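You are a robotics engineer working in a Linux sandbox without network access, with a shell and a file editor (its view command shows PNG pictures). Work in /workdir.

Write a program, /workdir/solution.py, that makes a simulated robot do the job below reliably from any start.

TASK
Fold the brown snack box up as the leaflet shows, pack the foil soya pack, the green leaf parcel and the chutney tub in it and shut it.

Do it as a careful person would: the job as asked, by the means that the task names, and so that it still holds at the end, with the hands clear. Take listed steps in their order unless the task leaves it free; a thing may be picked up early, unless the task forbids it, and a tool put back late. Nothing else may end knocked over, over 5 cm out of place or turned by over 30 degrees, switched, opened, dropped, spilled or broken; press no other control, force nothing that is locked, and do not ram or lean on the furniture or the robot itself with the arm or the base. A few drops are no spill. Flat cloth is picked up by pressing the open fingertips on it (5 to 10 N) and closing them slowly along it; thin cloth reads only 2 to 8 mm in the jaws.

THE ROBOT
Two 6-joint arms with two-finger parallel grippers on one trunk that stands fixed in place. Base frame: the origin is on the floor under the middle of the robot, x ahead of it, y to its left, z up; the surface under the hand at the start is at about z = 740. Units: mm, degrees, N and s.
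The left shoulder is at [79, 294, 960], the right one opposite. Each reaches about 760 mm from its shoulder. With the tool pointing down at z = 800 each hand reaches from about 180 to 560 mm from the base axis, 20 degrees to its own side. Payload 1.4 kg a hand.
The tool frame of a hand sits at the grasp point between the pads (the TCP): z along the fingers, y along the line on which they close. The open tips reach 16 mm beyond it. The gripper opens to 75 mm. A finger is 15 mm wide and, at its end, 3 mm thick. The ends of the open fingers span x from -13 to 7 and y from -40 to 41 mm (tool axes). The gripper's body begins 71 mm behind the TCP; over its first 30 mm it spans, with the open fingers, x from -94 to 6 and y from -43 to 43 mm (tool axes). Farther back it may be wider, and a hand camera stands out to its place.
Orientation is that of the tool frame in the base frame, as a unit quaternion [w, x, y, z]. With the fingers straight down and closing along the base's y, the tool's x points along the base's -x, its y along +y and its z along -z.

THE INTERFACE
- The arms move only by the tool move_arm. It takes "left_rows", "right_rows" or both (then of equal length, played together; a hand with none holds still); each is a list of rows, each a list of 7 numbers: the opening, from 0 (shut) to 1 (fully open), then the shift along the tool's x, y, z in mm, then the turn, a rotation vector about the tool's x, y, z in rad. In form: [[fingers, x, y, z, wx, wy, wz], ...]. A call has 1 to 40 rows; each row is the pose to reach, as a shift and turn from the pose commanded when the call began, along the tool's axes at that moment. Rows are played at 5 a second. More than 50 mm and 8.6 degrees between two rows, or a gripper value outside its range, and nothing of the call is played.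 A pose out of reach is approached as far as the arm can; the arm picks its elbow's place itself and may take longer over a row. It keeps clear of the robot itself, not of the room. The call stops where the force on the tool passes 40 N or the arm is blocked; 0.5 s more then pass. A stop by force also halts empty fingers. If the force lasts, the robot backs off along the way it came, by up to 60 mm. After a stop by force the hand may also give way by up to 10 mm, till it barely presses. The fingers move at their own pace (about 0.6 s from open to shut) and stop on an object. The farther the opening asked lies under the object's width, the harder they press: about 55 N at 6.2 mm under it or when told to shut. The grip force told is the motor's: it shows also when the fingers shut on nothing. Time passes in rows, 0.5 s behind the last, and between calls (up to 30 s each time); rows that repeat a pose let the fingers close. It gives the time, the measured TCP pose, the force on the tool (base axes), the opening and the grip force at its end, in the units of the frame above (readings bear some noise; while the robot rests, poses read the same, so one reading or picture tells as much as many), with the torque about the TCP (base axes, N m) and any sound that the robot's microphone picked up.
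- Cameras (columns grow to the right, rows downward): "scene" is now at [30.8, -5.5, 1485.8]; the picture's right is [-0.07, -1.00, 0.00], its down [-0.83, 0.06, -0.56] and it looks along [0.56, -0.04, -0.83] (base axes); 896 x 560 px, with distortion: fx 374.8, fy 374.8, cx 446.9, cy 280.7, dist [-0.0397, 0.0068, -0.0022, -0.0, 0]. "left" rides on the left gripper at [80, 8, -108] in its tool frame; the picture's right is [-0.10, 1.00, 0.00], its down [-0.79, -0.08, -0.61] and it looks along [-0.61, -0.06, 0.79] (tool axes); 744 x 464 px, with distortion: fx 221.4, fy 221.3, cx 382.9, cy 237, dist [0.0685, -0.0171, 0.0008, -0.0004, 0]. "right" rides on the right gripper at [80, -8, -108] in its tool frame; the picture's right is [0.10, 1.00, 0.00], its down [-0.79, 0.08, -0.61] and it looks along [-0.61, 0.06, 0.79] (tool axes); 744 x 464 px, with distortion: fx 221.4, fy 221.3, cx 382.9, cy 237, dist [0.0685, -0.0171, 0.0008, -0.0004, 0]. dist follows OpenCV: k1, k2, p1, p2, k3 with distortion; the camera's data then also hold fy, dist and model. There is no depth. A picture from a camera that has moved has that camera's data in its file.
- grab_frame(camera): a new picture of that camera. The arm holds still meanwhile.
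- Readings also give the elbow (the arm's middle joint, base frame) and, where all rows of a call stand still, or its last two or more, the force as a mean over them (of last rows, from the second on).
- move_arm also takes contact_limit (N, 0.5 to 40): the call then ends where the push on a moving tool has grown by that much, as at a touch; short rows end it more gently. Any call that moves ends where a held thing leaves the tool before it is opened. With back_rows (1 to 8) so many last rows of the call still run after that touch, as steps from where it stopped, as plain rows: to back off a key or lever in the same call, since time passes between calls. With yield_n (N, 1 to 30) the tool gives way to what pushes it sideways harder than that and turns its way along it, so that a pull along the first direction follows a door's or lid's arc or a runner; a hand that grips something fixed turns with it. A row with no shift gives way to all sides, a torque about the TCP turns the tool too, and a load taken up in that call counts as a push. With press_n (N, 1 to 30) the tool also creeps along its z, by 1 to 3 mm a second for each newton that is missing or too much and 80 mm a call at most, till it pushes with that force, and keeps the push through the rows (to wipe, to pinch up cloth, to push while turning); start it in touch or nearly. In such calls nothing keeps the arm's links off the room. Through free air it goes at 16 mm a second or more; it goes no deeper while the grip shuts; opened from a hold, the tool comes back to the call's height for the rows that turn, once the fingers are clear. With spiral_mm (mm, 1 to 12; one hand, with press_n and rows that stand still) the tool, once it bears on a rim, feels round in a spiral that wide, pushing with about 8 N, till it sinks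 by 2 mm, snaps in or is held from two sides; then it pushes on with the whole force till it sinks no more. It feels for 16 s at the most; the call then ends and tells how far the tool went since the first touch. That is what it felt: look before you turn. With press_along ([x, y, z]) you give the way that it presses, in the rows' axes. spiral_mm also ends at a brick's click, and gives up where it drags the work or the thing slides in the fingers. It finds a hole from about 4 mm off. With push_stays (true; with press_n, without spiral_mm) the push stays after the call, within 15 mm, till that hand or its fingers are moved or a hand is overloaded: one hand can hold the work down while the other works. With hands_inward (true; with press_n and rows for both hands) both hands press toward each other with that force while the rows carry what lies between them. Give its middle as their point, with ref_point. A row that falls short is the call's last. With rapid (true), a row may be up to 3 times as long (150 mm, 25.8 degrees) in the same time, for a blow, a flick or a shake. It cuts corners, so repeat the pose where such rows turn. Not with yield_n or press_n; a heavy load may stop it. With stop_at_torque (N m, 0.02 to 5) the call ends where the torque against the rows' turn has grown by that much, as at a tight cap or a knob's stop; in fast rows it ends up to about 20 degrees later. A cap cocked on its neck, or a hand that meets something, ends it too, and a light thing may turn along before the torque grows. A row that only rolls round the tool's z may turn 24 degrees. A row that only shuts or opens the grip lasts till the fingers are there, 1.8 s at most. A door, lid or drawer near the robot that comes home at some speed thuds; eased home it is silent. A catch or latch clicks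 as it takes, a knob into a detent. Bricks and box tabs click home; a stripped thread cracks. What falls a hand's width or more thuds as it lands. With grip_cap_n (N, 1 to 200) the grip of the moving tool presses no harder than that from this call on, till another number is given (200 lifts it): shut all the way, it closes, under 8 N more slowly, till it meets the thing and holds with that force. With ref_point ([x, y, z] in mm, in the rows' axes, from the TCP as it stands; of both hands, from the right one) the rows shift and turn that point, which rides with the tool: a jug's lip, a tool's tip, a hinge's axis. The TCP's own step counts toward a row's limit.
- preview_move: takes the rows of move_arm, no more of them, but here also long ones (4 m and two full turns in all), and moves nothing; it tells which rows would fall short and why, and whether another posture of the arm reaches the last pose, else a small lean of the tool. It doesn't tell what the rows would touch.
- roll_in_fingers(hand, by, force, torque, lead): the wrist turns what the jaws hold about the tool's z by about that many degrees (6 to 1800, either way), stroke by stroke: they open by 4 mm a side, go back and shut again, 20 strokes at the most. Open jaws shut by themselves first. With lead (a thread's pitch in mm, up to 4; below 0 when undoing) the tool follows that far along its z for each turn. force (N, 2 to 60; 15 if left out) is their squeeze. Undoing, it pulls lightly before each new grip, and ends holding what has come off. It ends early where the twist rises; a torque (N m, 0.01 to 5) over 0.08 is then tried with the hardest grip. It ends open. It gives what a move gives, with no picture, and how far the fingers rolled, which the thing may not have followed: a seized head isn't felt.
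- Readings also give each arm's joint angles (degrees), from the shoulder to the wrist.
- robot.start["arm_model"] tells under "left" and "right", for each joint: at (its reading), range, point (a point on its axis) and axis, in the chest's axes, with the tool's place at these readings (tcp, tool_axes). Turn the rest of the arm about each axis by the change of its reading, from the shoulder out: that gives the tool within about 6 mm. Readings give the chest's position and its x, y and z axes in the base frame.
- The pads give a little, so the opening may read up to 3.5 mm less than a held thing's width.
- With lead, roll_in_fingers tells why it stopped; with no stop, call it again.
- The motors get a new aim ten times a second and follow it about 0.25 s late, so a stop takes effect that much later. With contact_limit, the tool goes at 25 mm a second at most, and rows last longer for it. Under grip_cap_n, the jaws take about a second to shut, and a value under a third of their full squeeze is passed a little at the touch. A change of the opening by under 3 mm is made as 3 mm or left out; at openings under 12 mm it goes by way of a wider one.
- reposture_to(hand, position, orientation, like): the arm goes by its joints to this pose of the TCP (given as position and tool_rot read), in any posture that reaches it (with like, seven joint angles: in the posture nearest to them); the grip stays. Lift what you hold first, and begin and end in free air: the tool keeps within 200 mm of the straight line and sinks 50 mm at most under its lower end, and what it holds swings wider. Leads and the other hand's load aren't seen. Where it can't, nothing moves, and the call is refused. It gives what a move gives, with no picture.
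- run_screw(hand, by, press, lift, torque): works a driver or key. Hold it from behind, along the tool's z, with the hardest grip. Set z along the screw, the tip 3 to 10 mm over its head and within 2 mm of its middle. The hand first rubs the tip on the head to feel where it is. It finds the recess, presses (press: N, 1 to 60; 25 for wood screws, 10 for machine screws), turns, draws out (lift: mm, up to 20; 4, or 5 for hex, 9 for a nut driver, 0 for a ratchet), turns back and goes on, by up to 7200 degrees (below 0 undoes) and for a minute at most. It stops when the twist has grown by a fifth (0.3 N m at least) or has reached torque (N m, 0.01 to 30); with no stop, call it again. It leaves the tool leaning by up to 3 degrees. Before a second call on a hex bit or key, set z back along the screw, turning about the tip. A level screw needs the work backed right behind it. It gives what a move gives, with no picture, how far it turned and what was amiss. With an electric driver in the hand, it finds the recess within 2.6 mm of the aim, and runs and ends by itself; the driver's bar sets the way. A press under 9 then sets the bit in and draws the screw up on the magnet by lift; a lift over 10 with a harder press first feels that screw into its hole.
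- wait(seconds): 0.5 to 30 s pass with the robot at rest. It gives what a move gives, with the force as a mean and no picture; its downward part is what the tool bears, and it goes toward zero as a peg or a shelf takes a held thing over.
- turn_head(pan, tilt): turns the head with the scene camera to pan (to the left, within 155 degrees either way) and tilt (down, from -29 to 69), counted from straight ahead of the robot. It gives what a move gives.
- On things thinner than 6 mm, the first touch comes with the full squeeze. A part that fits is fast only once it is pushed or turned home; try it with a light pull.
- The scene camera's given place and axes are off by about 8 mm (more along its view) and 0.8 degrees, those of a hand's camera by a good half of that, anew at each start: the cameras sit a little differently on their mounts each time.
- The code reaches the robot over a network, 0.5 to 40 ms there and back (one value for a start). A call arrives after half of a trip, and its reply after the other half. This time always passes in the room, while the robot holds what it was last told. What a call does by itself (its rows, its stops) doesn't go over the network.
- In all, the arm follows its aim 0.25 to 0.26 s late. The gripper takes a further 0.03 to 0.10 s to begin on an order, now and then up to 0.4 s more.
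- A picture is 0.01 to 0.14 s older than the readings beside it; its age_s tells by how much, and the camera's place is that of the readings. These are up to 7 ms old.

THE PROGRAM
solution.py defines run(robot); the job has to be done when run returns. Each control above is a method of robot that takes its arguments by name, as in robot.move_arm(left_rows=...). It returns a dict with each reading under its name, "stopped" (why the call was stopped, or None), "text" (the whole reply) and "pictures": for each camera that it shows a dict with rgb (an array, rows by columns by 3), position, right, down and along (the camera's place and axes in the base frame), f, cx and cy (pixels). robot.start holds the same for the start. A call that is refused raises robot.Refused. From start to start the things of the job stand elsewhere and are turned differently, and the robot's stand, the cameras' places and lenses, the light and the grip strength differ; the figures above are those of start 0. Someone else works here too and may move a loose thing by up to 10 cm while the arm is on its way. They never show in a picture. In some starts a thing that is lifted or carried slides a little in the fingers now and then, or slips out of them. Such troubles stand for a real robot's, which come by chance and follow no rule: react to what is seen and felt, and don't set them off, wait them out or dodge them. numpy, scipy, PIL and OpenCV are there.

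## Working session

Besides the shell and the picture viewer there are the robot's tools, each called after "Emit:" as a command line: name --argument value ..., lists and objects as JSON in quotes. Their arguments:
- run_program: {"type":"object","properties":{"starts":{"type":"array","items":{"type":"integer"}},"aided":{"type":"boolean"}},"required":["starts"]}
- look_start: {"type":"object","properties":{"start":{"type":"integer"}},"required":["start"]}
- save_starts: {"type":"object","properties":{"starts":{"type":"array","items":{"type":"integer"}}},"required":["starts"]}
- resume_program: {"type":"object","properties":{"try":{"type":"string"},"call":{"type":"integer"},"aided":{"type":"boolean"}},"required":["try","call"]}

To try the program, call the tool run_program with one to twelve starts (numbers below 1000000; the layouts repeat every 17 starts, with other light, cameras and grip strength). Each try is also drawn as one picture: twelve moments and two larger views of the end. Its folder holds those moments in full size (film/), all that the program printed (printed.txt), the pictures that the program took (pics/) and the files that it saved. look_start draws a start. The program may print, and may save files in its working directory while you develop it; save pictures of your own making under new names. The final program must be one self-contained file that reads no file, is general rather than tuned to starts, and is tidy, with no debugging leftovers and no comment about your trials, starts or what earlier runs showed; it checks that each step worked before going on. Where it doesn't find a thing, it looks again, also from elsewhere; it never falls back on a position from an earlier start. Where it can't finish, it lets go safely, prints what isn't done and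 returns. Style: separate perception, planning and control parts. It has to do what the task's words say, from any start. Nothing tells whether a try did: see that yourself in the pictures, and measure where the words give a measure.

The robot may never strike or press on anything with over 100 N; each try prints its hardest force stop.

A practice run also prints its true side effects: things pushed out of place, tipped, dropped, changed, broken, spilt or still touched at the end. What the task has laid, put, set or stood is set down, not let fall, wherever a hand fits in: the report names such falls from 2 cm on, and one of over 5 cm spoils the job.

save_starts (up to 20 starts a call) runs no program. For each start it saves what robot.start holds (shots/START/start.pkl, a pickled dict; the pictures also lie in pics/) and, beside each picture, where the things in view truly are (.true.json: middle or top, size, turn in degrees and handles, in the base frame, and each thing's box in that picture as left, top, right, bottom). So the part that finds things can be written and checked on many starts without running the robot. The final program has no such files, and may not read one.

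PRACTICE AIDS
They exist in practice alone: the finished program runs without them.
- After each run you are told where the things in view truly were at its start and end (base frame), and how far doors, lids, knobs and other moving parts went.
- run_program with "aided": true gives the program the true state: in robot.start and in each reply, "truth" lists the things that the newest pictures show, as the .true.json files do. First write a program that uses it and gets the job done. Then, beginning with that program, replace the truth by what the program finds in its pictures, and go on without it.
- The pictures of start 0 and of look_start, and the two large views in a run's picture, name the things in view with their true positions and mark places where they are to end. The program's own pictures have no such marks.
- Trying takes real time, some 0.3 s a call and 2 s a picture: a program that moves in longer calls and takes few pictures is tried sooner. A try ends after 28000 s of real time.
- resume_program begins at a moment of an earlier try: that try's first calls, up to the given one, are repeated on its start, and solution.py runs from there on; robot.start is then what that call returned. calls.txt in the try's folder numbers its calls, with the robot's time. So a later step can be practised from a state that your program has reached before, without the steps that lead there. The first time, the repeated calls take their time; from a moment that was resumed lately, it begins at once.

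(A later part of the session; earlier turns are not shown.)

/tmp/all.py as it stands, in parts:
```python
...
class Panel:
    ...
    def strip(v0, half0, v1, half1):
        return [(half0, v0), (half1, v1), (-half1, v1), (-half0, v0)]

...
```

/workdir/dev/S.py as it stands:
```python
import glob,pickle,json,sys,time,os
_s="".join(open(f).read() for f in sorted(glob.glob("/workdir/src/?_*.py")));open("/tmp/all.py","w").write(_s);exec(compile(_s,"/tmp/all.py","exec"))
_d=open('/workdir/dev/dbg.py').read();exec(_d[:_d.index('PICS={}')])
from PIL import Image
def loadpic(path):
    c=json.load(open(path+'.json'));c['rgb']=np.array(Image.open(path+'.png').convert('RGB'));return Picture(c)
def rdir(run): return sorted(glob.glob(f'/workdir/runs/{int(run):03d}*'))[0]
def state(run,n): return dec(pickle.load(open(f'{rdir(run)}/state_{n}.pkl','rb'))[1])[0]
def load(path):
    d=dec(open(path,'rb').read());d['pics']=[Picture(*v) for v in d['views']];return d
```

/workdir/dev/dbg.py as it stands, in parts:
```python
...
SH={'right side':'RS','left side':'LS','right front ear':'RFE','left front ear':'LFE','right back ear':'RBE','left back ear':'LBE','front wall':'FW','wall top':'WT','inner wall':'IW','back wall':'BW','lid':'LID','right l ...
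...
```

```bash
cd /workdir; cat src/f_job.py
```

```text
# ======================================================================================
# The job
# ======================================================================================

STATION = (380, -50, -3)  # where the box is best worked on: x, y and turn
WALL_STATION = (420, -65, -25)
SQUARE = 83  # a crease counts as folded from this angle on
LEAST_CLEARANCE = -12.0


def guesses_for(name):
    """The angles that a crease, and those that bend along with it, may be found at."""
    if name == "front wall":
        return [dict(zip(FRONT_STRIP, (wall, 0.46 * curl, 0.54 * curl)))
                for wall, curl in product(range(0, 91, 10), range(0, 181, 20))]
    if name == "lid":
        return [{"back wall": wall, "lid": lid} for wall, lid in product(range(0, 91, 10), range(2, 93, 10))]
    return [{name: angle} for angle in range(-24 if "ear" in name else 0, 115, 6)]


def repeat(step, until, tries, problem):
    """Do a step till what is seen afterwards shows that it has worked."""
    for _ in range(tries):
        if until():
            return
        step()
    if not until():
        raise Failed(problem)


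class Job:
    def __init__(self, robot):
        self.robot = robot
        self.arms = Arms(robot)
        self.room = self.arms.room
        self.leaflet = None
        self.items = {}
        self.packed = {}

    def angle(self, name):
        return self.room.box.angles[name]

    # ---- looking ----

    def turn_head(self, pan=0, tilt=60):
        self.arms.note(self.robot.turn_head(pan=pan, tilt=tilt))

    def look_around(self, find, what):
        """Turn the head this way and that till `find` gets something from its picture."""
        for pan, tilt in ((0, 60), (20, 55), (-20, 55), (40, 50)):
            self.turn_head(pan, tilt)
            found = find(self.arms.picture("scene"))
            if found:
                self.turn_head()
                return found
        raise Failed(f"{what} is not to be seen")

    def survey(self, picture):
        """Find table, leaflet and blank, and correct the head camera's pose by the blank's known shape."""
        table = find_table(picture)
        rough = table and find_blank(picture, table)
        if not rough:
            return False
        blank = BoxTracker([picture]).track(Box(rough)).pose
        found = locate_camera(picture, blank.inverse() @ picture.camera, (8, 8, 8, 0.8, 0.8, 1.5), (10, 6, 4, 2, 2))
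        if not found:
            return False
        self.arms.head_error = self.arms.head_error @ picture.camera.inverse() @ blank @ found[0]
        picture.camera = blank @ found[0]
        self.room.box, self.room.table = Box(blank), find_table(picture)
        self.note_things(picture)
        return True

    def is_inside(self, item):
        return np.abs(self.room.box.pose.inverse()(item.foot.p)[:2]).max() < 80 and self.angle("front wall") > SQUARE

    def note_things(self, picture):
        box = self.room.box
        self.items = find_items(picture, self.room.table)
        self.leaflet = self.leaflet or find_leaflet(picture, self.room.table)
        loose = {name: item for name, item in self.items.items() if not self.is_inside(item)}
        self.room.things = {**loose, "leaflet": self.leaflet} if self.leaflet else loose
        marks = {"box": box.landmarks, **{name: item.landmarks for name, item in loose.items()}}
        self.arms.landmarks = {name: points[~picture.shows("table", points)] for name, points in marks.items()}

    def look(self, *creases):
        """With the hands out of the way, measure the box's pose, these creases and the places of the things."""
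        self.arms.park()
        if self.angle("back wall") > 5:  # the open lid sinks slowly
            creases = dict.fromkeys(("lid" if self.angle("lid") or "lid" in creases else "back wall", *creases))
        pictures = [self.arms.picture(camera) for camera in ("scene", *HANDS)]
        self.room.box = BoxTracker(pictures).track(self.room.box, [guesses_for(name) for name in creases])
        self.note_things(pictures[0])

    def item(self, name):
        if name not in self.items:
            self.items[name] = self.look_around(lambda picture: find_items(picture, self.room.table).get(name),
                                                "the " + name)
        return self.items[name]

    def calibrate(self, hand):
        """Learn where a hand truly is from its own camera's views of the blank, if that lay still meanwhile."""
        arm, calibration, blank = self.arms[hand], self.arms[hand].calibration, self.room.box.pose
        shots = []
        for aim in [*plan_views(self.room, hand, 10), PARKING[hand]]:
            self.arms.reach(hand, aim)
            arm.learn_friction()
            shots.append((arm.q, self.arms.picture(hand)))
        self.look_around(self.survey, "the flat box")
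        if np.abs(blank.step_to(self.room.box.pose)).max() < 2:
            calibration.mount = locate_mount([picture for _, picture in shots], calibration.mount)
            for q, picture in shots:
                found = locate_camera(picture, blank.inverse() @ calibration.camera(q))
                if found:
                    calibration.add_view(q, blank @ found[0], found[1])
        self.arms.jump(hand, PARKING[hand])

    # ---- planning and doing one manoeuvre ----

    def holds(self):
        """The walls by which the box can be slid."""
        if self.arms.clicked(2):
            return {"wall": "front wall", "hand": "left", "yaw": -90}
        walls = tuple(name for name in SIDES if self.angle(name) > 50)
        return {"wall": walls} if walls else {}

    def carry_out(self, plan, creases=()):
        if plan.clearance < LEAST_CLEARANCE:
            raise Failed("there is no room to " + plan.manoeuvre.__name__.replace("_", " "))
        try:
            plan.run(self.arms)
            self.room.box = plan.outcome
            self.arms.park()
        except (Interrupted, self.robot.Refused):
            self.arms.back_out()
        self.look(*creases)

    def perform(self, manoeuvre, creases=(), near=STATION, **options):
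        """Carry out a manoeuvre, after sliding the box if there is more room elsewhere, and look at the outcome."""
        plan, elsewhere = find_plan(self.room, manoeuvre, **options), None
        for gain in (8, 16, 25, 40):
            if plan.penalty < gain:
                break
            holds = self.holds()
            places = station(*near) if holds else {**station(*near), "box_yaw": self.room.box.pose.yaw}
            elsewhere = find_plan(self.room, manoeuvre, holds and elsewhere, **options, **places)
            if elsewhere.penalty > plan.penalty - gain:
                break
            move = find_plan(self.room, slide if holds else drag, goal=elsewhere.box.pose, **holds)
            if move.clearance < LEAST_CLEARANCE:
                break
            self.carry_out(move, [name for name in SIDES if name == move.settings.get("wall")])
            plan = find_plan(self.room, manoeuvre, elsewhere, **options)
        self.carry_out(plan, creases)

    # ---- the steps ----

    def get_ready(self):
        for hand in HANDS:
            self.arms.jump(hand, PARKING[hand])
        self.look_around(self.survey, "the flat box")
        for hand in HANDS:
            repeat(lambda: self.calibrate(hand), lambda: len(self.arms[hand].calibration.views) >= 6, 3,
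                   f"the {hand} hand's camera does not see the box well")

    def is_handy(self, name, room):
        """Whether the left hand can pick a thing up from above."""
        item, yaws = self.item(name), tuple(range(0, 360, 45 if name == TUB else 180))
        return find_plan(room, pick_up, item=item, hand="left", yaw=yaws, lean=Near(0, -15, 15, 0)).clearance > 0

    def lies_ready(self, name):
        """Whether a thing is out of the box's way, in full view and in reach."""
        item = self.item(name)
        return (item.foot.p[0] > 272 and WORK_ZONE.distances(item.outline).min() > -16
                and self.is_handy(name, self.room.without(ITEM_SIZES)))

    def bring_near(self, name):
        item = self.item(name)
        edge = self.room.table.outline[:, 1].max()
        plan = find_plan(self.room, set_aside, room=self.room, item=item,
                         y=Near(min(max(item.foot.p[1], 260), edge - 50), 190, 430, 0.02))
        if plan.clearance < 0:
            raking = find_plan(self.room, rake, room=self.room, item=item)
            plan = raking if raking.clearance > plan.clearance else plan
        self.carry_out(plan)

    def clear_work_zone(self):
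        for name in sorted(ITEM_SIZES, key=lambda name: np.linalg.norm(self.item(name).foot.p - arm_root("left"))):
            repeat(lambda: self.bring_near(name), lambda: self.lies_ready(name), 9, f"the {name} cannot be put aside")

    def raise_side(self, name, dip):
        if self.angle(name) < 56:
            self.perform(pry, carried_by([name]), name=name, dip=dip)
        else:
            self.perform(crease_over, carried_by([name]), name=name)

    def raise_sides(self):
        for name in sorted(SIDES, key=lambda name: find_plan(self.room, pry, name=name).penalty):
            dips = cycle((3, 5, 2, 4))
            repeat(lambda: self.raise_side(name, next(dips)), lambda: self.angle(name) > SQUARE - 3, 18,
                   f"the {name} does not stay up")

    def fold_ears(self):
        for end, spot in (("front", Near(-230, -290, -170, 0.03)), ("back", Near(170, 20, 185, 0.03))):
            for name in (f"left {end} ear", f"right {end} ear"):
                repeat(lambda: self.perform(fold_ear, [name], name=name, spot=spot), lambda: self.angle(name) > SQUARE, 4,
                       f"the {name} does not stay in")

    def lock_front_wall(self):
        repeat(lambda: self.perform(roll_front_wall, ["front wall"], WALL_STATION),
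               lambda: self.arms.clicked(2) and self.angle("front wall") > 75, 5, "the front wall does not lock")
        self.room.box = self.room.box.folded(ROLLED)

    def raise_back_wall(self):
        repeat(lambda: self.perform(raise_back_wall, ["back wall"], WALL_STATION),
               lambda: self.angle("back wall") > 14, 4, "the back wall does not come up")

    def fold_lid_panel(self, name):
        near, tilt, along, lead, swing, turn = {
            "left wing": ((397, 24, -26), Near(62, -35, 95, 0.02), Near(-30, -40, -15, 0.3), 26, 27, 0),
            "right wing": ((383, -16, 25), Near(-23, -95, 35, 0.02), Near(30, 15, 40, 0.3), 18, -8, -43),
            "flap": ((405, 0, 8), Near(12, -35, 35, 0.05), Near(-16, -40, 40, 0.03), 18, 0, 10)}[name]
        peak, seconds = (Near(120, 114, 120, 1.0), 0.5) if name == "flap" else (Near(156, 140, 156, 1.2), 25)
        self.perform(fold_lid_panel, [name], near, name=name, tilt=tilt, along=along, peak=peak,
                     seconds=seconds, lead=Near(lead, 0, 34, 0.05), swing=Near(swing, -15, 45, 0.05),
                     turn=Near(turn, -50, 50, 0.05))

    def fold_lid_panels(self, allowance=0):
        for name, angle in (("left wing", SQUARE), ("right wing", SQUARE), ("flap", 50)):
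            repeat(lambda: self.fold_lid_panel(name), lambda: self.angle(name) > angle - allowance, 4,
                   f"the {name} does not stay in")

    def is_packed(self, name):
        """Whether a thing lies in the box, clear of where wings and flap come down. There it may be out of sight."""
        if name in self.items or not self.packed.get(name):
            u, v, _ = self.room.box.pose.inverse()(self.item(name).outline).T
            self.packed[name] = np.abs(u).max() < 81 and v.max() < 78 and v.min() > -90
        return self.packed[name]

    def pack_next(self):
        waiting = [name for name in SLOTS if not self.is_packed(name)]
        handy = [name for name in waiting if self.is_inside(self.item(name)) or self.is_handy(name, self.room)]
        if handy:
            self.perform(pack, item=self.item(handy[0]))
        else:
            self.bring_near(waiting[0])

    def pack_items(self):
        repeat(self.pack_next, lambda: all(map(self.is_packed, SLOTS)), 14, "not all things get into the box")

    def shut_lid(self):
        self.perform(shut_lid, ["lid"], (384, -70, 0))
        if self.angle("back wall") + self.angle("lid") < 75:
            self.look("left wing", "right wing", "flap")
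            self.fold_lid_panels(allowance=8)

    def shut_box(self):
        repeat(self.shut_lid, lambda: self.angle("back wall") + self.angle("lid") > 176, 4, "the lid does not stay shut")

    def steps(self):
        return [("finding the box", self.get_ready), ("making room", self.clear_work_zone),
                ("raising the sides", self.raise_sides), ("folding the ears in", self.fold_ears),
                ("locking the front wall", self.lock_front_wall), ("raising the back wall", self.raise_back_wall),
                ("folding the lid's wings and flap", self.fold_lid_panels), ("packing", self.pack_items),
                ("shutting the lid", self.shut_box)]


def run(robot):
    job = Job(robot)
    steps = job.steps()
    for index, (_, step) in enumerate(steps):
        try:
            step()
        except (Failed, robot.Refused) as problem:
            with suppress(Failed, robot.Refused):
                job.arms.back_out()
                job.arms.park()
            print(f"Stopped: {problem}. Not done: {', '.join(name for name, _ in steps[index:])}.")
            return
    print("The box is folded, packed and shut.")
```

```bash
cd /workdir/dev; ls ../runs | grep 085; cat A.py; python M.py 085 | head -150
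```

```text
085_start17
085_start19
085_start21
085_start25
085_start27
085_start29
085_start31
085_start35
085_start40
085_start41
085_start43
085_start49
# A.py run from to keys: true angles whenever they change by 0.5
import pickle,sys,glob
from S import SH
d=sorted(glob.glob(f'/workdir/runs/{sys.argv[1]}*'))[-1];keys=sys.argv[4].split(',');A={};last={}
W={int(l.split()[0]):l.split()[1] for l in open(d+'/trace.txt') if l[0].isdigit() and len(l.split())>1};th=float(sys.argv[5]) if len(sys.argv)>5 else .5
for n,k,r in pickle.load(open(d+'/log.pkl','rb')):
    for t in r.get('truth',[]):
        if 'now' in t: A[SH.get(t['name'].replace('brown snack box ',''))]=t['now']
    if int(sys.argv[2])<=n<=int(sys.argv[3]) and (r.get('heard') or any(abs(A.get(k,0)-last.get(k,999))>th for k in keys)):
        last=dict(A);print(n,W.get(n,k),*[f'{k}={A.get(k)}' for k in keys],r.get('heard') or '')
start17 v11,11 as as [95 locate [ 8.6 -1.9 0. ] err [ 8.6 -3.6 0.1]] p-2 p2 p19 p34 p70 c <187 crease_ov:10 row 16 (left ): blocked ( on something outside)>77 s c86 p2 p8 p31 p69 c87 e88 e91 e90 e92 s 433:FW++89 BW27 s w86 s w88 w60 pk pk pk 735:SH86,92 770 DONE t=1422 @(414,-18,741,5,t0) WT=80 IW=99
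start19 v11,11 as p20 p <106 pry:21 row 13 (right ): blocked>35 p70 c93 p13 s p33 p69 c92 s e89 s e90 s e90 e92 s 422:FW <462 roll_fron:61 row 2 (left ): held thing left tool>++88 BW29 s w87 s w87 w60 pk pk pk 688:SH86,93 728 DONE t=1362 @(384,-14,741,2,t0) WT=81 IW=98 FL=85
start21 v11,11 as as <89 moved foil soya pack> <89 INT foil soya pack has moved> as as p20 p39 p70 c80 s p14 p30 p69 c86 s e91 e91 e89 e90 s 455:FW(P26)++79/90 BW79/90,27 s(P20) w79/90 s w79/90 w79/90 pk pk pk 737:SH79/90,86 780 DONE t=1393 @(369,-17,741,7,t0) FL=85
start25 v11,11 as as 113:rk 130:rk 147:rk 159:rk p(P22)10 p28 p58 c82 p2 p10 p36 p68 c95 s e89 e89 e91 e92 s 480:FW <505 roll_fron:54/reach row 12 (left ): held thing left tool>++89 BW29 w87 s w88 w61 pk pk pk 752:SH44,18 [795 FL=88/70]83,84 798:SH45,1683,81 845:SH46,1582,80 891:SH45/62,1745/62,83 937 FAILED Failed('the lid does not stay shut') [] t=1691 @(421,65,741,6,t0) RBE=98 LBE=96 WT=81 IW=98 BW=62 LID=19 LW=81 FL=78
start27 v11,11 as as [87 locate unseen err [ 2.6 -2. -1.1]] as p20 p36 p72 c89 s p11 p25 s p60 c91 s e91 s e90 s e89 e90 s 450:FW <480 roll_fron:56/settle row 1 (left ): held thing left tool>++90 BW26 s w86 s w87 w60 pk pk pk 714:SH86,93 753 DONE t=1394 @(386,-19,741,3,t0) WT=80 IW=99 FL=85
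start29 v11,11 as p23 p38 p70 c <135 crease_ov:13 stopped stopped (right ): 55 N > <135 crease_ov:13 stopped (right ) 55 N > <136 crease_ov:14 right row 2 (row 2: joint 4 at its end (1 is at shoulder); short by 10.0 mm and >INT <139 back_out right row 1 (row 1: joint 4 at its end (1 is at shoulder); short by 8.0 mm and 1.0 d> <140 back_out right row 2 (row 2: joint 4 at its end (1 is at shoulder); short by 4.0 mm and 0.0 d> <141 back_out right row 2 (row 2: joint 4 at its end (1 is at shoulder); short by 3.0 mm and 0.0 d> <142 back_out right row 2 (row 2: joint 4 at its end (1 is at shoulder); short by 4.0 mm and 0.0 d> <143 back_out right row 2 (row 2: joint 4 at its end (1 is at shoulder); short by 4.0 mm and 0.0 d> <144 back_out right row 2 (row 2: joint 4 at its end (1 is at shoulder); short by 4.0 mm and 0.0 d> <145 back_out right row 3 (row 3: joint 4 at its end (1 is at shoulder); short by 11.0 mm and 1.0 >80 s p20 p34 p71 c91 e87 s e90 e87 e91 366:FW <394 roll_fron:51/release:2 row 8 (left ): held thing left tool>++88 BW28 s w86 s w90/52 [552 WT=82/44] [552 IW=98/68] w <573 INT right missed its grasp>82/91 [588 FW=90/18] [588 WT=82/45] [588 IW=98/36] w82/92 [617 FW=90/18] [617 WT=82/38] [617 IW=98/36] pk [643 FW=90/18] [643 WT=82/38] [643 IW=98/36] pk [664 FW=90/19] [664 WT=82/38] [664 IW=98/36] pk [689 FW=90/19] [689 WT=82/38] [689 IW=98/36] 689:SH90/14,82/41 [730 IW=98/68] [730 BW=58/82*] [730 LID=76/57*] [730 FL=88/51] [730 ERR-1.4 29.5 -1. ] 730:SH81/72,82/91 [771 FW=90/14] [771 WT=82/38] [771 IW=98/76] [771 RW=88/28] [771 FL=88/51] [771 ERR-3.5 27.4 -4.2] 771:SH <801 shut_lid:50 row 4 (left ): held thing left tool> <803 shut_lid:50 row 4 (right ): 40 N >INT90/13,82/45 [818 IW=98/79] [818 RW=88/31] [818 LW=86/41] [818 FL=88/74] [818 ERR-2.2 14.8 -2.3] 818:SH90/13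,82/37 [855 IW=98/64] [855 RW=88/28] [855 LW=86/32] [855 FL=88/74] 855 FAILED Failed('the lid does not stay shut') [] t=1612 @(502,-36,741,17,t0) RS=77 LS=78 RFE=97 RBE=98 LBE=95 FW=13 WT=37 IW=64 BW=77 LID=57 RW=28 LW=32 FL=74
start31 v11,11 57:rk 70:rk 85:rk 102:rk p <123 pry:21 row 15 (right ): 40 N >INT15 p <145 pry:21 row 13 (right ): blocked>30 p <157 pry:21 row 13 (right ): blocked>72 c93 s p26 p71 c89 s e90 e91 e89 e91 s 387:FW <391 moved foil soya pack> <391 INT foil soya pack has moved>0 400:FW <404 moved foil soya pack> <404 INT foil soya pack has moved>1 413:FW <442 roll_fron:57 row 9 (left ): held thing left tool>++89 BW15 s w0/-11 s w89 w62 pk pk pk 689:SH86,92 724 DONE t=1376 @(395,-10,741,8,t0)
start35 v11,11 as p24 p55 p73 c90 s p20 p38 p71 c93 s e90 s(P34) e90 s e89 e89 s 412:FW++90 BW16 s w88 s w88 w62 pk pk pk 686:SH87,91 728 DONE t=1354 @(390,-17,741,7,t0) WT=81 IW=98
start40 v11,11 as p25 p65 c89 p20 p37 p70 c91 s e88 s e89 s e90 e91 s 376:FW++89 BW26 s w85 s w88 w61 pk pk pk 651:SH86,93 691 DONE t=1274 @(391,-11,741,5,t0) WT=80 IW=99 FL=85
start41 v11,11 p25 p40 p70 c90 s p(P20)20 s p35 p69 c92 s e89 s e91 e87 s e89 s 397:FW++89 BW27 s w86 s w88 w62 pk <620 pack:4/put_down:5 row 8 (left ): held thing left tool>INT pk pk pk 704:SH87,91 739 DONE t=1387 @(382,-19,741,1,t0) WT=81 IW=98
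start43 v11,11 as as as p18 p40/32 p72 c <196 crease_ov:11 row 20 (right ): blocked ( on something outside)>78 c81 s p19 p35 p69 c91 s e88 s e90 e92 s e90 s 494:FW++79/89 BW79/89,26 s w79/89 s w79/89 w79/89 pk pk pk 796:SH79/89,89 837 DONE t=1471 @(384,-14,741,3,t0)
start49 v11,11 as as 112:rk 129:rk 146:rk as p19 p36 p70 c85 s p25 p55 p71 c <300 crease_ov:11 row 16 (right ): 40 N >INT68/74 c82 s e88 e92 e90 e92 s 468:FW++88 BW29 s w88 s w87 w60 pk pk pk 738:SH87,91 773 DONE t=1429 @(388,-19,741,2,t0)
```

```bash
cd /workdir/dev; cat w.py; cat build.py; cat fwstat.py; cat T; cat L
```

```text
import sys,glob,base64,zlib,pickle,os
# build.py experiment.py [try mark]
os.chdir('/workdir')
s=''.join(open(f).read() for f in sorted(glob.glob('src/?_*.py')))
if len(sys.argv)>1:
    st=None
    if len(sys.argv)>2:
        d=glob.glob(f'runs/{sys.argv[2]}*')[0];b=open(f'{d}/state_{sys.argv[3]}.pkl','rb').read();st=base64.b64encode(zlib.compress(b));print(d,'call',pickle.loads(b)[0])
    s+=open('dev/dbg.py').read()+f'\nSTATE={st!r}\n'+''.join(open('dev/'+f).read() for f in sys.argv[1].split(','))
compile(s,'solution.py','exec');open('solution.py','w').write(s)
from S import *
for d in sorted(sum([glob.glob(f'../runs/{p}*') for p in sys.argv[1:]],[])):
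    log=pickle.load(open(d+'/log.pkl','rb'));A={};o=[];on=False
    W={int(l.split()[0]):l.split() for l in open(d+'/trace.txt') if l[0].isdigit() and len(l.split())>1}
    for n,k,r in log:
        for t in r.get('truth',[]):
            if 'now' in t: A[SH.get(t['name'].replace('brown snack box ',''))]=t['now']
        w=W.get(n,['','']);m=re.fullmatch(r'roll_fron:(\d+)',w[1])
        if m and int(m[1])>57 and (len(w)<3 or w[2][0]!='L'): o.append(f"{r['right_ft_force'][2]:.0f}>{A['WT']:.0f}"+'+'*str(r.get('heard')).count('click')+'!'*bool(r['stopped']));on=True
        if on and w[1].startswith('raise_bac'): o.append(f"| {A['WT']:.0f}");on=False
    if o: print(d[8:],*o,'end',A['WT'],*re.findall(r'top_(?:yaw|lean)-?\d+',open(d+'/log.txt').read()))
#!/bin/bash
# T [run] [from] [to]: compact trace
d=$(ls -d /workdir/runs/${1}* | sort | tail -1)
awk -v a=${2:-0} -v b=${3:-99999} '{n=($1=="#")?$2:($1=="miss")?n:$1} n>=a && n<=b' $d/trace.txt | sed -z 's/\n    miss/ m/g' | grep -v "\(settle\|reach\|back_out\) .*w[0-9.]* *\( m.*\)\?$" | sed 's/ [a-z_]*:/ :/; s/  */ /g; s/\[ /[/g' | cut -c1-170
#!/bin/bash
# L [run_prefix] [from] [to]
for d in $(ls -d /workdir/runs/${1}* | sort | tail -${N:-1}); do echo $d; awk -v a=${2:-0} -v b=${3:-99999} '$1>=a && $1<=b' $d/log.txt | grep -v '! INT stopped' | sed 's/; the commande.*//; s/stopped stopped in/stop/; s/(the readings are.*//; s/the force on the tool passed its limit/force/; s/the arm was //; s/(hand on something outside)/(outside)/; s/out of reach, approached as far as the arm can/OOR/; s/the arm can.t take that pose from this posture/posture/' | sed -z 's/\n[0-9]* *  look/ =>/g; s/\n[0-9]*   locate/ loc/g' | cut -c1-200; done
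```

```bash
cd /workdir/dev; cat dbg.py; cat w.py; cat S.py; python A.py 085_start17 433 500 FW,WT,IW 2; echo; python A.py 085_start29 366 420 FW,WT,IW 2
```

```text
import pickle,base64,zlib,traceback,time,io
np.set_printoptions(precision=1,suppress=True,linewidth=200)
SH={'right side':'RS','left side':'LS','right front ear':'RFE','left front ear':'LFE','right back ear':'RBE','left back ear':'LBE','front wall':'FW','wall top':'WT','inner wall':'IW','back wall':'BW','lid':'LID','right lid wing':'RW','left lid wing':'LW','lid flap':'FL'}
KEY={k.replace('lid ',''):v for k,v in SH.items()}
CHEAT=False;SAVE=True;LASTSTEP=99
def short(n): return KEY.get(n) or (''.join(w[0] for w in n.split()).upper() if ' ' in n else n)
def show(plan):
    o=[]
    for k,v in plan.settings.items():
        d=(plan.manoeuvre.__kwdefaults__ or {}).get(k)
        if k=='room' or (isinstance(d,Near) and abs(d.best-v)<3): continue
        if k=='item': o.append('%s(%d,%d,%d)'%(v.name.split()[1],*v.foot.p[:2],v.foot.yaw))
        elif isinstance(v,Pose): o.append('->(%d,%d,%d)'%(*v.p[:2],v.yaw))
        elif isinstance(v,str): o.append(short(v))
        elif np.isscalar(v): o.append(f'{k}{v:.0f}')
    return f"{plan.manoeuvre.__name__} {' '.join(o)} P{plan.penalty:.0f} "+' '.join(f'{short(k)}:{g:.0f}' for k,g in sorted(plan.gaps.items(),key=lambda kv:kv[1])[:3] if g<4)
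class Spy:
    def __init__(s,r,n=0):
        s.r=r;s.start=r.start;s.Refused=r.Refused;s.n=n;s.T={};s.fresh={};s.log=[];s.job=None;s.t=0;s.G=Pose();s.last={};s.see(r.start);s.f=open('log.txt','w');s.f2=open('trace.txt','w')
    def see(s,r):
        s.t=r.get('t',s.t)
        for t in r.get('truth',[]):
            k=t['name'].replace('brown snack box ','');k=SH.get(k,k);s.T[k]=t;s.fresh[k]=s.n
    def __getattr__(s,k):
        def f(**kw):
            try: r=getattr(s.r,k)(**kw)
            except s.Refused as e: s.n+=1;say('! refused',k,e);raise
            s.n+=1;s.see(r)
            for a,v in r.items():
                if not a.startswith(('left_','right_','chest','head','left joints','right joints')) and a not in('text','t','truth','pictures','stops so far') and not a.startswith('stopped in') and v: say('!',where(),a,str(v)[:130])
            s.log.append((s.n,k,{a:v for a,v in r.items() if a not in('pictures','text')}))
            if k in('move_arm','wait'):
                hs=[h for h in HANDS if h+'_rows' in kw]
                print(s.n,where(),*[f"{h[0].upper()}{len(kw[h+'_rows'])} F{np.round(r[h+'_ft_force']).astype(int)} w{r[h+'_gripper_width']:.1f}" for h in hs],boxs(),changed(),file=s.f2,flush=True)
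            return r
        return f
MAN=set()
def where():
    st=[f for f in traceback.extract_stack() if 'self.perform' not in f.line and f.name in MAN|{'back_out','park','calibrate','settle','reach','release','take_hold','steady','lift_off','pick_up','put_down'}]
    return '/'.join(f.name[:9]+(':%d'%(f.lineno-globals()[f.name].__code__.co_firstlineno) if f.name in globals() else '') for f in st)
def say(*a):
    t=' '.join(f'{x:.1f}' if isinstance(x,float) else str(x) for x in (SPY.n,)+a)
    print(t,file=SPY.f,flush=True);print('#',t,file=SPY.f2,flush=True)
def ang(k): return SPY.T[k]['now'] if k in SPY.T else float('nan')
def changed():
    o=[]
    for k in SH.values():
        if k in SPY.T and abs(ang(k)-SPY.last.get(k,0))>1.5: SPY.last[k]=ang(k);o.append(f'{k}={ang(k):.0f}')
    for k in ITEM_SIZES:
        if k in SPY.T and np.abs(np.subtract(SPY.T[k]['centre'],SPY.last.get(k,0))).max()>3: SPY.last[k]=SPY.T[k]['centre'];o.append('%s(%d,%d,%d,t%d)'%(k.split()[1],*SPY.G(SPY.last[k]),SPY.T[k].get('tilt',0)))
    return ' '.join(o)
def tbox():
    b=SPY.T['brown snack box'];return on_table(*b['centre'][:2],b['yaw']+180)
def boxs():
    b=SPY.T.get('brown snack box')
    if not b: return ''
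    P=SPY.G@tbox();v=np.r_[P.p[:2],b['centre'][2],P.yaw,b['tilt']]
    if np.abs(v-SPY.last.get('box',0)).max()<1.5: return ''
    SPY.last['box']=v;return '@(%d,%d,%d,%d,t%d)'%tuple(v)
def tB(): return Box(SPY.G@tbox(),{k:ang(v) for k,v in KEY.items() if v in SPY.T})
def titems(): return {k:Item(k,SPY.G@on_table(*SPY.T[k]['centre'][:2],wrap(SPY.T[k]['yaw'],180)*(k!=TUB))) for k in ITEM_SIZES if k in SPY.T}
class Enc(pickle.Pickler):
    def persistent_id(s,o):
        if isinstance(o,Spy): return ('spy',)
        if isinstance(o,type) and globals().get(o.__name__) is o and o.__module__==Pose.__module__: return ('cls',o.__name__)
        for h in HANDS:
            if o is PARKING[h]: return ('park',h)
class Dec(pickle.Unpickler):
    def persistent_load(s,p): return globals().get('SPY') if p[0]=='spy' else globals()[p[1]] if p[0]=='cls' else PARKING[p[1]]
def enc(o): b=io.BytesIO();Enc(b).dump(o);return b.getvalue()
def dec(b): return Dec(io.BytesIO(b)).load()
def mark():
    pickle.dump((SPY.n,enc((SPY.job,SPY.G,SPY.step)),SPY.T),open(f'state_{SPY.n}.pkl','wb'))
PICS={}
_pi=Picture.__init__
def pi(self,data,camera=None): _pi(self,data,camera);self.data=data
Picture.__init__=pi
_pic=Arms.picture
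def pic(self,camera):
    p=_pic(self,camera);PICS[camera]=p;return p
Arms.picture=pic
def dump(name,cams,**more):
    if SAVE: open(f'{name}_{SPY.n:04d}.pkl','wb').write(enc(dict(views=[({k:(np.array(v) if k=='rgb' else v) for k,v in dict(PICS[c].data).items()},PICS[c].camera) for c in cams],true=SPY.T and tB(),items=titems(),table=SPY.job.room.table,**more)))
_look=Job.look
def look(job,*creases,**k):
    prior=job.room.box;t0=time.process_time();_look(job,*creases,**k);b=job.room.box
    dump('look',('scene',*HANDS),prior=prior,creases=creases,est=b)
    names=[n for c in creases for n in guesses_for(c)[0]];o=['(%d,%d,%d)'%(*b.pose.p[:2],b.pose.yaw)]
    if SPY.T:
        t=tB();e=t.pose.step_to(b.pose)[[0,1,5]]
        if np.abs(e*[1,1,2]).max()>2: o.append(f'ERR{e}')
        for n in KEY:
            bad=bool(abs(b.angles[n]-t.angles[n])>5)
            if n in names or abs(b.angles[n]-t.angles[n])>9: o.append(f'{KEY[n]}={b.angles[n]:.0f}'+(f'/{t.angles[n]:.0f}'+'*'*(n in names))*bad)
        for n,i in titems().items():
            if n not in job.items: o.append(n.split()[1]+' unseen')
            elif np.linalg.norm(job.items[n].foot.p-i.foot.p)>6: o.append(n.split()[1]+f' off{(job.items[n].foot.p-i.foot.p)[:2]}')
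        if CHEAT: job.room.box=t;job.note_things(PICS['scene'])
    else: o+=[f'{KEY[n]}={b.angles[n]:.0f}' for n in names]
    say('  look',*o);mark()
Job.look=look
_run=Plan.run
def prun(plan,arms):
    if isinstance(arms,Rehearsal): return _run(plan,arms)
    MAN.add(plan.manoeuvre.__name__);say(show(plan))
    try: return _run(plan,arms)
    except Exception as e: say('! INT',str(e)[:100]);raise
Plan.run=prun
_conf=Arms.moved_things
def conf(self,hand):
    r=_conf(self,hand)
    if r-set(self[hand].aim.touching or () if self[hand].aim.shut else ()): dump('confirm',('scene',hand),landmarks=self.landmarks);say('! moved',*r)
    return r
Arms.moved_things=conf
_loc=Arms.locate
def loc(self,hand,item):
    try:
        r=_loc(self,hand,item);t=titems().get(item.name)
        say('  locate','unseen' if r is item else item.foot.step_to(r.foot)[[0,1,5]],'err',t and t.foot.step_to(r.foot)[[0,1,5]]);return r
    finally: dump('locate',(hand,),item=item)
Arms.locate=loc
def whole(job):
    for k,(name,step) in enumerate(job.steps()):
        if SPY.step<=k<=LASTSTEP:
            SPY.step=k;step()
            if k==0:
                if SPY.T: SPY.G=job.room.box.pose@tbox().inverse()
                L=job.leaflet;say('ready views',*[len(job.arms[h].calibration.views) for h in HANDS],'G',SPY.T and tbox().step_to(job.room.box.pose)[[0,1,5]],'leaflet',L and np.r_[L.pose((-70,0,-150))[:2],L.pose.yaw,L.size[1]].round());mark()
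    say('DONE')
experiment=whole
Arms.slack=frozenset()
def run(robot):
    global SPY
    if STATE:
        n,j,T=pickle.loads(zlib.decompress(base64.b64decode(STATE)));SPY=Spy(robot,n);SPY.T={**T,**SPY.T};job,SPY.G,SPY.step=dec(j)
    else: SPY=Spy(robot);job=Job(SPY);SPY.step=0
    SPY.job=job
    try: experiment(job)
    except Exception as e:
        say('FAILED',repr(e)[:150],[] if isinstance(e,Failed) else [f'{f.name}:{f.line[:60]}' for f in traceback.extract_tb(e.__traceback__)[-4:]])
    pickle.dump(SPY.log,open('log.pkl','wb'));SPY.last={};say('end t=%d cpu=%d'%(SPY.t,time.process_time()),boxs(),changed())
import glob,pickle,json,sys,time,os
_s="".join(open(f).read() for f in sorted(glob.glob("/workdir/src/?_*.py")));open("/tmp/all.py","w").write(_s);exec(compile(_s,"/tmp/all.py","exec"))
_d=open('/workdir/dev/dbg.py').read();exec(_d[:_d.index('PICS={}')])
from PIL import Image
def loadpic(path):
    c=json.load(open(path+'.json'));c['rgb']=np.array(Image.open(path+'.png').convert('RGB'));return Picture(c)
def rdir(run): return sorted(glob.glob(f'/workdir/runs/{int(run):03d}*'))[0]
def state(run,n): return dec(pickle.load(open(f'{rdir(run)}/state_{n}.pkl','rb'))[1])[0]
def load(path):
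    d=dec(open(path,'rb').read());d['pics']=[Picture(*v) for v in d['views']];return d
433 grab_frame FW=-0.5 WT=0.4 IW=0.5 
457 roll_fron:44 FW=14.3 WT=7.8 IW=6.8 
458 roll_fron:45 FW=88.7 WT=96.7 IW=57.5 
459 roll_fron:48 FW=88.9 WT=96.1 IW=63.6 
461 roll_fron:49 FW=89.9 WT=71.9 IW=108.3 
462 roll_fron:50 FW=89.7 WT=75.1 IW=104.2 
469 roll_fron:57 FW=89.7 WT=77.6 IW=101.9 
470 roll_fron:61 FW=89.6 WT=80.4 IW=99.5 click, click

366 grab_frame FW=0.0 WT=-0.1 IW=0.1 
388 roll_fron:44 FW=15.0 WT=8.5 IW=7.5 
389 roll_fron:45 FW=88.5 WT=28.4 IW=94.2 
390 roll_fron:48 FW=88.8 WT=31.5 IW=103.3 
391 roll_fron:48 FW=89.1 WT=36.7 IW=110.1 
392 roll_fron:49 FW=90.6 WT=55.4 IW=123.6 
394 roll_fron:51/release:2 FW=90.5 WT=56.9 IW=120.5 
404 roll_fron:61 FW=90.5 WT=59.5 IW=119.1 
405 roll_fron:61 FW=89.8 WT=77.3 IW=103.0 
406 roll_fron:61 FW=89.8 WT=80.5 IW=99.9 click, click
```

```bash
cd /workdir/dev; for s in "21 455" "31 413" "43 494" "49 468" "25 480" "19 422" "35 412"; do set -- $s; echo == $1; python A.py 085_start$1 $2 999 FW,WT,IW 2; done; python A.py 085_start29 406 600 FW,WT,IW 1
```

```text
== 21
455 grab_frame FW=-0.1 WT=0.1 IW=0.3 
475 roll_fron:44 FW=16.7 WT=8.6 IW=7.5 
476 roll_fron:45 FW=88.8 WT=84.2 IW=81.2 
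478 roll_fron:48 FW=88.7 WT=84.5 IW=78.8 
479 roll_fron:49 FW=89.8 WT=73.4 IW=106.9 
487 roll_fron:57 FW=89.7 WT=78.1 IW=102.3 
488 roll_fron:61 FW=89.6 WT=80.3 IW=100.0 click, click
533 slide:13/release:2 FW=89.6 WT=78.0 IW=101.0 
== 31
413 grab_frame FW=0.0 WT=-0.1 IW=0.2 
430 roll_fron:44 FW=15.2 WT=8.3 IW=7.2 
431 roll_fron:45 FW=88.8 WT=89.4 IW=73.5 
434 roll_fron:49 FW=90.0 WT=69.9 IW=110.2 
442 roll_fron:57 FW=89.8 WT=75.2 IW=104.8 
443 roll_fron:57 FW=89.7 WT=78.1 IW=102.2 
444 roll_fron:61 FW=89.7 WT=80.2 IW=100.2 click, click
516 fold_lid_:22/release:2 FW=89.6 WT=78.0 IW=101.0 
580 fold_lid_:17/take_hold:2/reach FW=90.0 WT=77.3 IW=103.1 
== 43
494 grab_frame FW=-0.3 WT=0.5 IW=0.4 
514 roll_fron:44 FW=16.8 WT=8.5 IW=7.5 
515 roll_fron:45 FW=88.8 WT=85.8 IW=78.7 
518 roll_fron:49 FW=89.9 WT=72.8 IW=107.4 
529 roll_fron:61 FW=89.6 WT=80.3 IW=100.1 click, click
559 raise_bac:13/release:2 FW=89.6 WT=78.1 IW=101.0 
690 fold_lid_:15/take_hold:5 FW=90.2 WT=77.2 IW=103.2 
== 49
468 grab_frame FW=0.0 WT=-0.2 IW=0.2 
488 roll_fron:43 FW=2.4 WT=0.7 IW=0.4 
489 roll_fron:44 FW=16.5 WT=8.6 IW=7.5 
490 roll_fron:45 FW=88.8 WT=84.4 IW=80.9 
493 roll_fron:49 FW=90.1 WT=70.5 IW=109.6 
494 roll_fron:50 FW=89.8 WT=72.1 IW=107.1 
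504 roll_fron:61 FW=89.7 WT=80.5 IW=99.0 click, click
546 slide:10/take_hold:5 FW=89.8 WT=78.7 IW=101.7 
594 slide:13/release:2 FW=89.6 WT=76.2 IW=102.8 
== 25
480 grab_frame FW=0.1 WT=0.1 IW=0.3 
496 roll_fron:44 FW=14.5 WT=8.0 IW=7.0 
497 roll_fron:45 FW=88.9 WT=96.9 IW=62.9 
500 roll_fron:49 FW=89.9 WT=70.2 IW=109.9 
515 roll_fron:62 FW=89.6 WT=85.8 IW=94.6 click, click
572 fold_lid_:22/release:2 FW=89.5 WT=83.3 IW=95.9 
617 fold_lid_:15/take_hold:5 FW=90.0 WT=82.3 IW=98.2 
== 19
422 grab_frame FW=0.1 WT=-0.0 IW=0.2 
444 roll_fron:44 FW=14.6 WT=7.9 IW=6.9 
445 roll_fron:45 FW=88.9 WT=95.3 IW=65.1 
448 roll_fron:49 FW=90.0 WT=69.2 IW=110.9 
462 roll_fron:61 FW=89.6 WT=84.6 IW=95.8 click, click
533 fold_lid_:22/release:2 FW=89.5 WT=82.5 IW=96.7 
596 fold_lid_:17/take_hold:2/reach FW=89.9 WT=81.7 IW=98.8 
== 35
412 grab_frame FW=0.0 WT=-0.2 IW=0.1 
435 roll_fron:44 FW=15.5 WT=8.2 IW=7.1 
436 roll_fron:45 FW=88.8 WT=96.6 IW=60.8 
437 roll_fron:48 FW=88.9 WT=95.9 IW=63.7 
439 roll_fron:49 FW=89.7 WT=76.2 IW=104.1 
441 roll_fron:51/release:2 FW=89.7 WT=78.0 IW=101.8 
450 roll_fron:61 FW=89.7 WT=80.3 IW=99.7 click, click
406 roll_fron:61 FW=89.8 WT=80.5 IW=99.9 click, click
408 roll_fron:63/release:2 FW=89.6 WT=79.2 IW=99.9 
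425 raise_bac:9/take_hold:5 FW=89.7 WT=79.2 IW=101.2 
428 raise_bac:12 FW=89.7 WT=77.2 IW=103.2 
429 raise_bac:13/release:2 FW=89.6 WT=75.9 IW=103.1 
449 slide:10/take_hold:5 FW=89.9 WT=75.8 IW=104.5 
454 slide:13/release:2 FW=89.7 WT=74.4 IW=104.5 
474 fold_lid_:15/take_hold:5 FW=90.0 WT=74.6 IW=105.7 
494 fold_lid_:22/release:2 FW=89.7 WT=73.5 IW=105.4 
510 slide:10/take_hold:5 FW=90.0 WT=73.6 IW=106.6 
512 slide:13/release:2 FW=89.8 WT=72.5 IW=106.4 
525 fold_lid_:15/take_hold:5 FW=90.1 WT=72.7 IW=107.5 
542 fold_lid_:22/release:2 FW=86.9 WT=56.4 IW=87.7 
543 fold_lid_:22/release:3 FW=86.4 WT=52.5 IW=88.5 
547 park/reach FW=57.1 WT=43.7 IW=68.3 
548 park/reach FW=51.8 WT=43.7 IW=68.2 
557 fold_lid_:15/take_hold:3 FW=19.1 WT=44.3 IW=70.5 
558 fold_lid_:15/take_hold:5 FW=10.7 WT=63.5 IW=20.2 
559 fold_lid_:16 FW=7.1 WT=67.4 IW=19.9 
562 fold_lid_:17/take_hold:2/settle FW=6.4 WT=68.9 IW=19.0 
570 fold_lid_:17/take_hold:4/settle FW=6.1 WT=70.0 IW=18.1 
575 back_out FW=5.8 WT=71.1 IW=17.1 
576 back_out FW=8.1 WT=45.1 IW=36.3 
577 back_out FW=18.4 WT=45.1 IW=36.5 
```

```bash
cd /workdir/dev; cat > costat.py <<'E'
from S import *
for d in sorted(sum([glob.glob(f'../runs/{p}*') for p in sys.argv[1:]],[])):
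    if not os.path.exists(d+'/log.pkl'): continue
    log=pickle.load(open(d+'/log.pkl','rb'));A={};o=[];on=False
    W={int(l.split()[0]):l.split() for l in open(d+'/trace.txt') if l[0].isdigit() and len(l.split())>1}
    plans=[(int(l.split()[0]),l.strip()) for l in open(d+'/log.txt') if l.split()[1]=='crease_over']
    fw=[int(l.split()[0]) for l in open(d+'/log.txt') if l.split()[1]=='roll_front_wall']
    H={}
    for n,k,r in log:
        for t in r.get('truth',[]):
            if 'now' in t: A[SH.get(t['name'].replace('brown snack box ',''))]=t['now']
        H[n]=dict(A)
    for n0,p in plans:
        k='RS' if ' RS' in p else 'LS'
        ns=[n for n in range(n0,n0+22) if n in W and W[n][1].startswith('crease_ov')]
        if not ns: continue
        print(d[8:],p,'peak',max(H[n][k] for n in ns),'after',H[min(ns[-1]+4,max(H))][k],'atFW',fw and H[fw[0]][k])
E
python costat.py 085 084 083 | cut -c1-160
```

```text
085_start17 182 crease_over left yaw90 tilt25 lean34 RS P9 peak 141.8 after 77.2 atFW 84.6
085_start17 211 crease_over right yaw-90 lean30 RS P3 peak 144.2 after 85.3 atFW 84.6
085_start17 290 crease_over right yaw90 LS P0 peak 147.9 after 88.4 atFW 86.1
085_start19 129 crease_over right yaw90 LS P0 peak 157.2 after 93.8 atFW 91.9
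085_start19 203 crease_over left yaw90 tilt3 along-3 RS P2 peak 154.1 after 92.0 atFW 84.5
085_start21 205 crease_over right yaw90 lean32 LS P3 peak 144.0 after 79.8 atFW 78.6
085_start21 283 crease_over right yaw-90 lean35 RS P2 peak 146.5 after 86.9 atFW 85.5
085_start25 220 crease_over right yaw-90 lean30 RS P3 peak 142.9 after 81.7 atFW 82.2
085_start25 297 crease_over right yaw90 LS P0 peak 159.7 after 95.5 atFW 91.9
085_start27 176 crease_over right yaw90 LS P1 peak 149.4 after 89.0 atFW 82.6
085_start27 265 crease_over right yaw-90 tilt-7 RS P2 peak 154.3 after 92.2 atFW 85.4
085_start29 129 crease_over right yaw90 lean31 RS P3 peak 140.7 after 80.3 atFW 80.3
085_start29 224 crease_over right yaw90 LS P0 peak 154.5 after 92.3 atFW 81.3
085_start31 163 crease_over right yaw90 LS P0 peak 156.3 after 93.4 atFW 89.6
085_start31 216 crease_over left yaw90 tilt18 along-3 RS P6 peak 149.5 after 89.0 atFW 85.8
085_start35 134 crease_over right yaw90 LS P0 peak 151.9 after 90.7 atFW 82.7
085_start35 207 crease_over right yaw-90 RS P0 peak 155.8 after 93.1 atFW 85.9
085_start40 119 crease_over right yaw90 LS P2 peak 152.2 after 90.7 atFW 89.2
085_start40 176 crease_over right yaw-90 RS P0 peak 153.2 after 91.5 atFW 85.6
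085_start41 103 crease_over left yaw-90 LS P0 peak 153.0 after 91.4 atFW 85.5
085_start41 196 crease_over right yaw-90 tilt-9 RS P3 peak 155.5 after 92.8 atFW 85.1
085_start43 191 crease_over right yaw90 LS P0 peak 143.9 after 81.0 atFW 78.4
085_start43 204 crease_over right yaw90 lean31 LS P3 peak 143.9 after 81.0 atFW 78.4
085_start43 278 crease_over right yaw-90 tilt-4 along3 RS P2 peak 155.1 after 92.6 atFW 84.7
085_start49 226 crease_over left yaw90 tilt25 along-35 lean36 RS P12 peak 144.6 after 84.0 atFW 84.4
085_start49 290 crease_over right yaw90 LS P0 peak 118.2 after 93.4 atFW 80.5
085_start49 311 crease_over right yaw90 lean33 LS P2 peak 144.4 after 83.0 atFW 80.5
```

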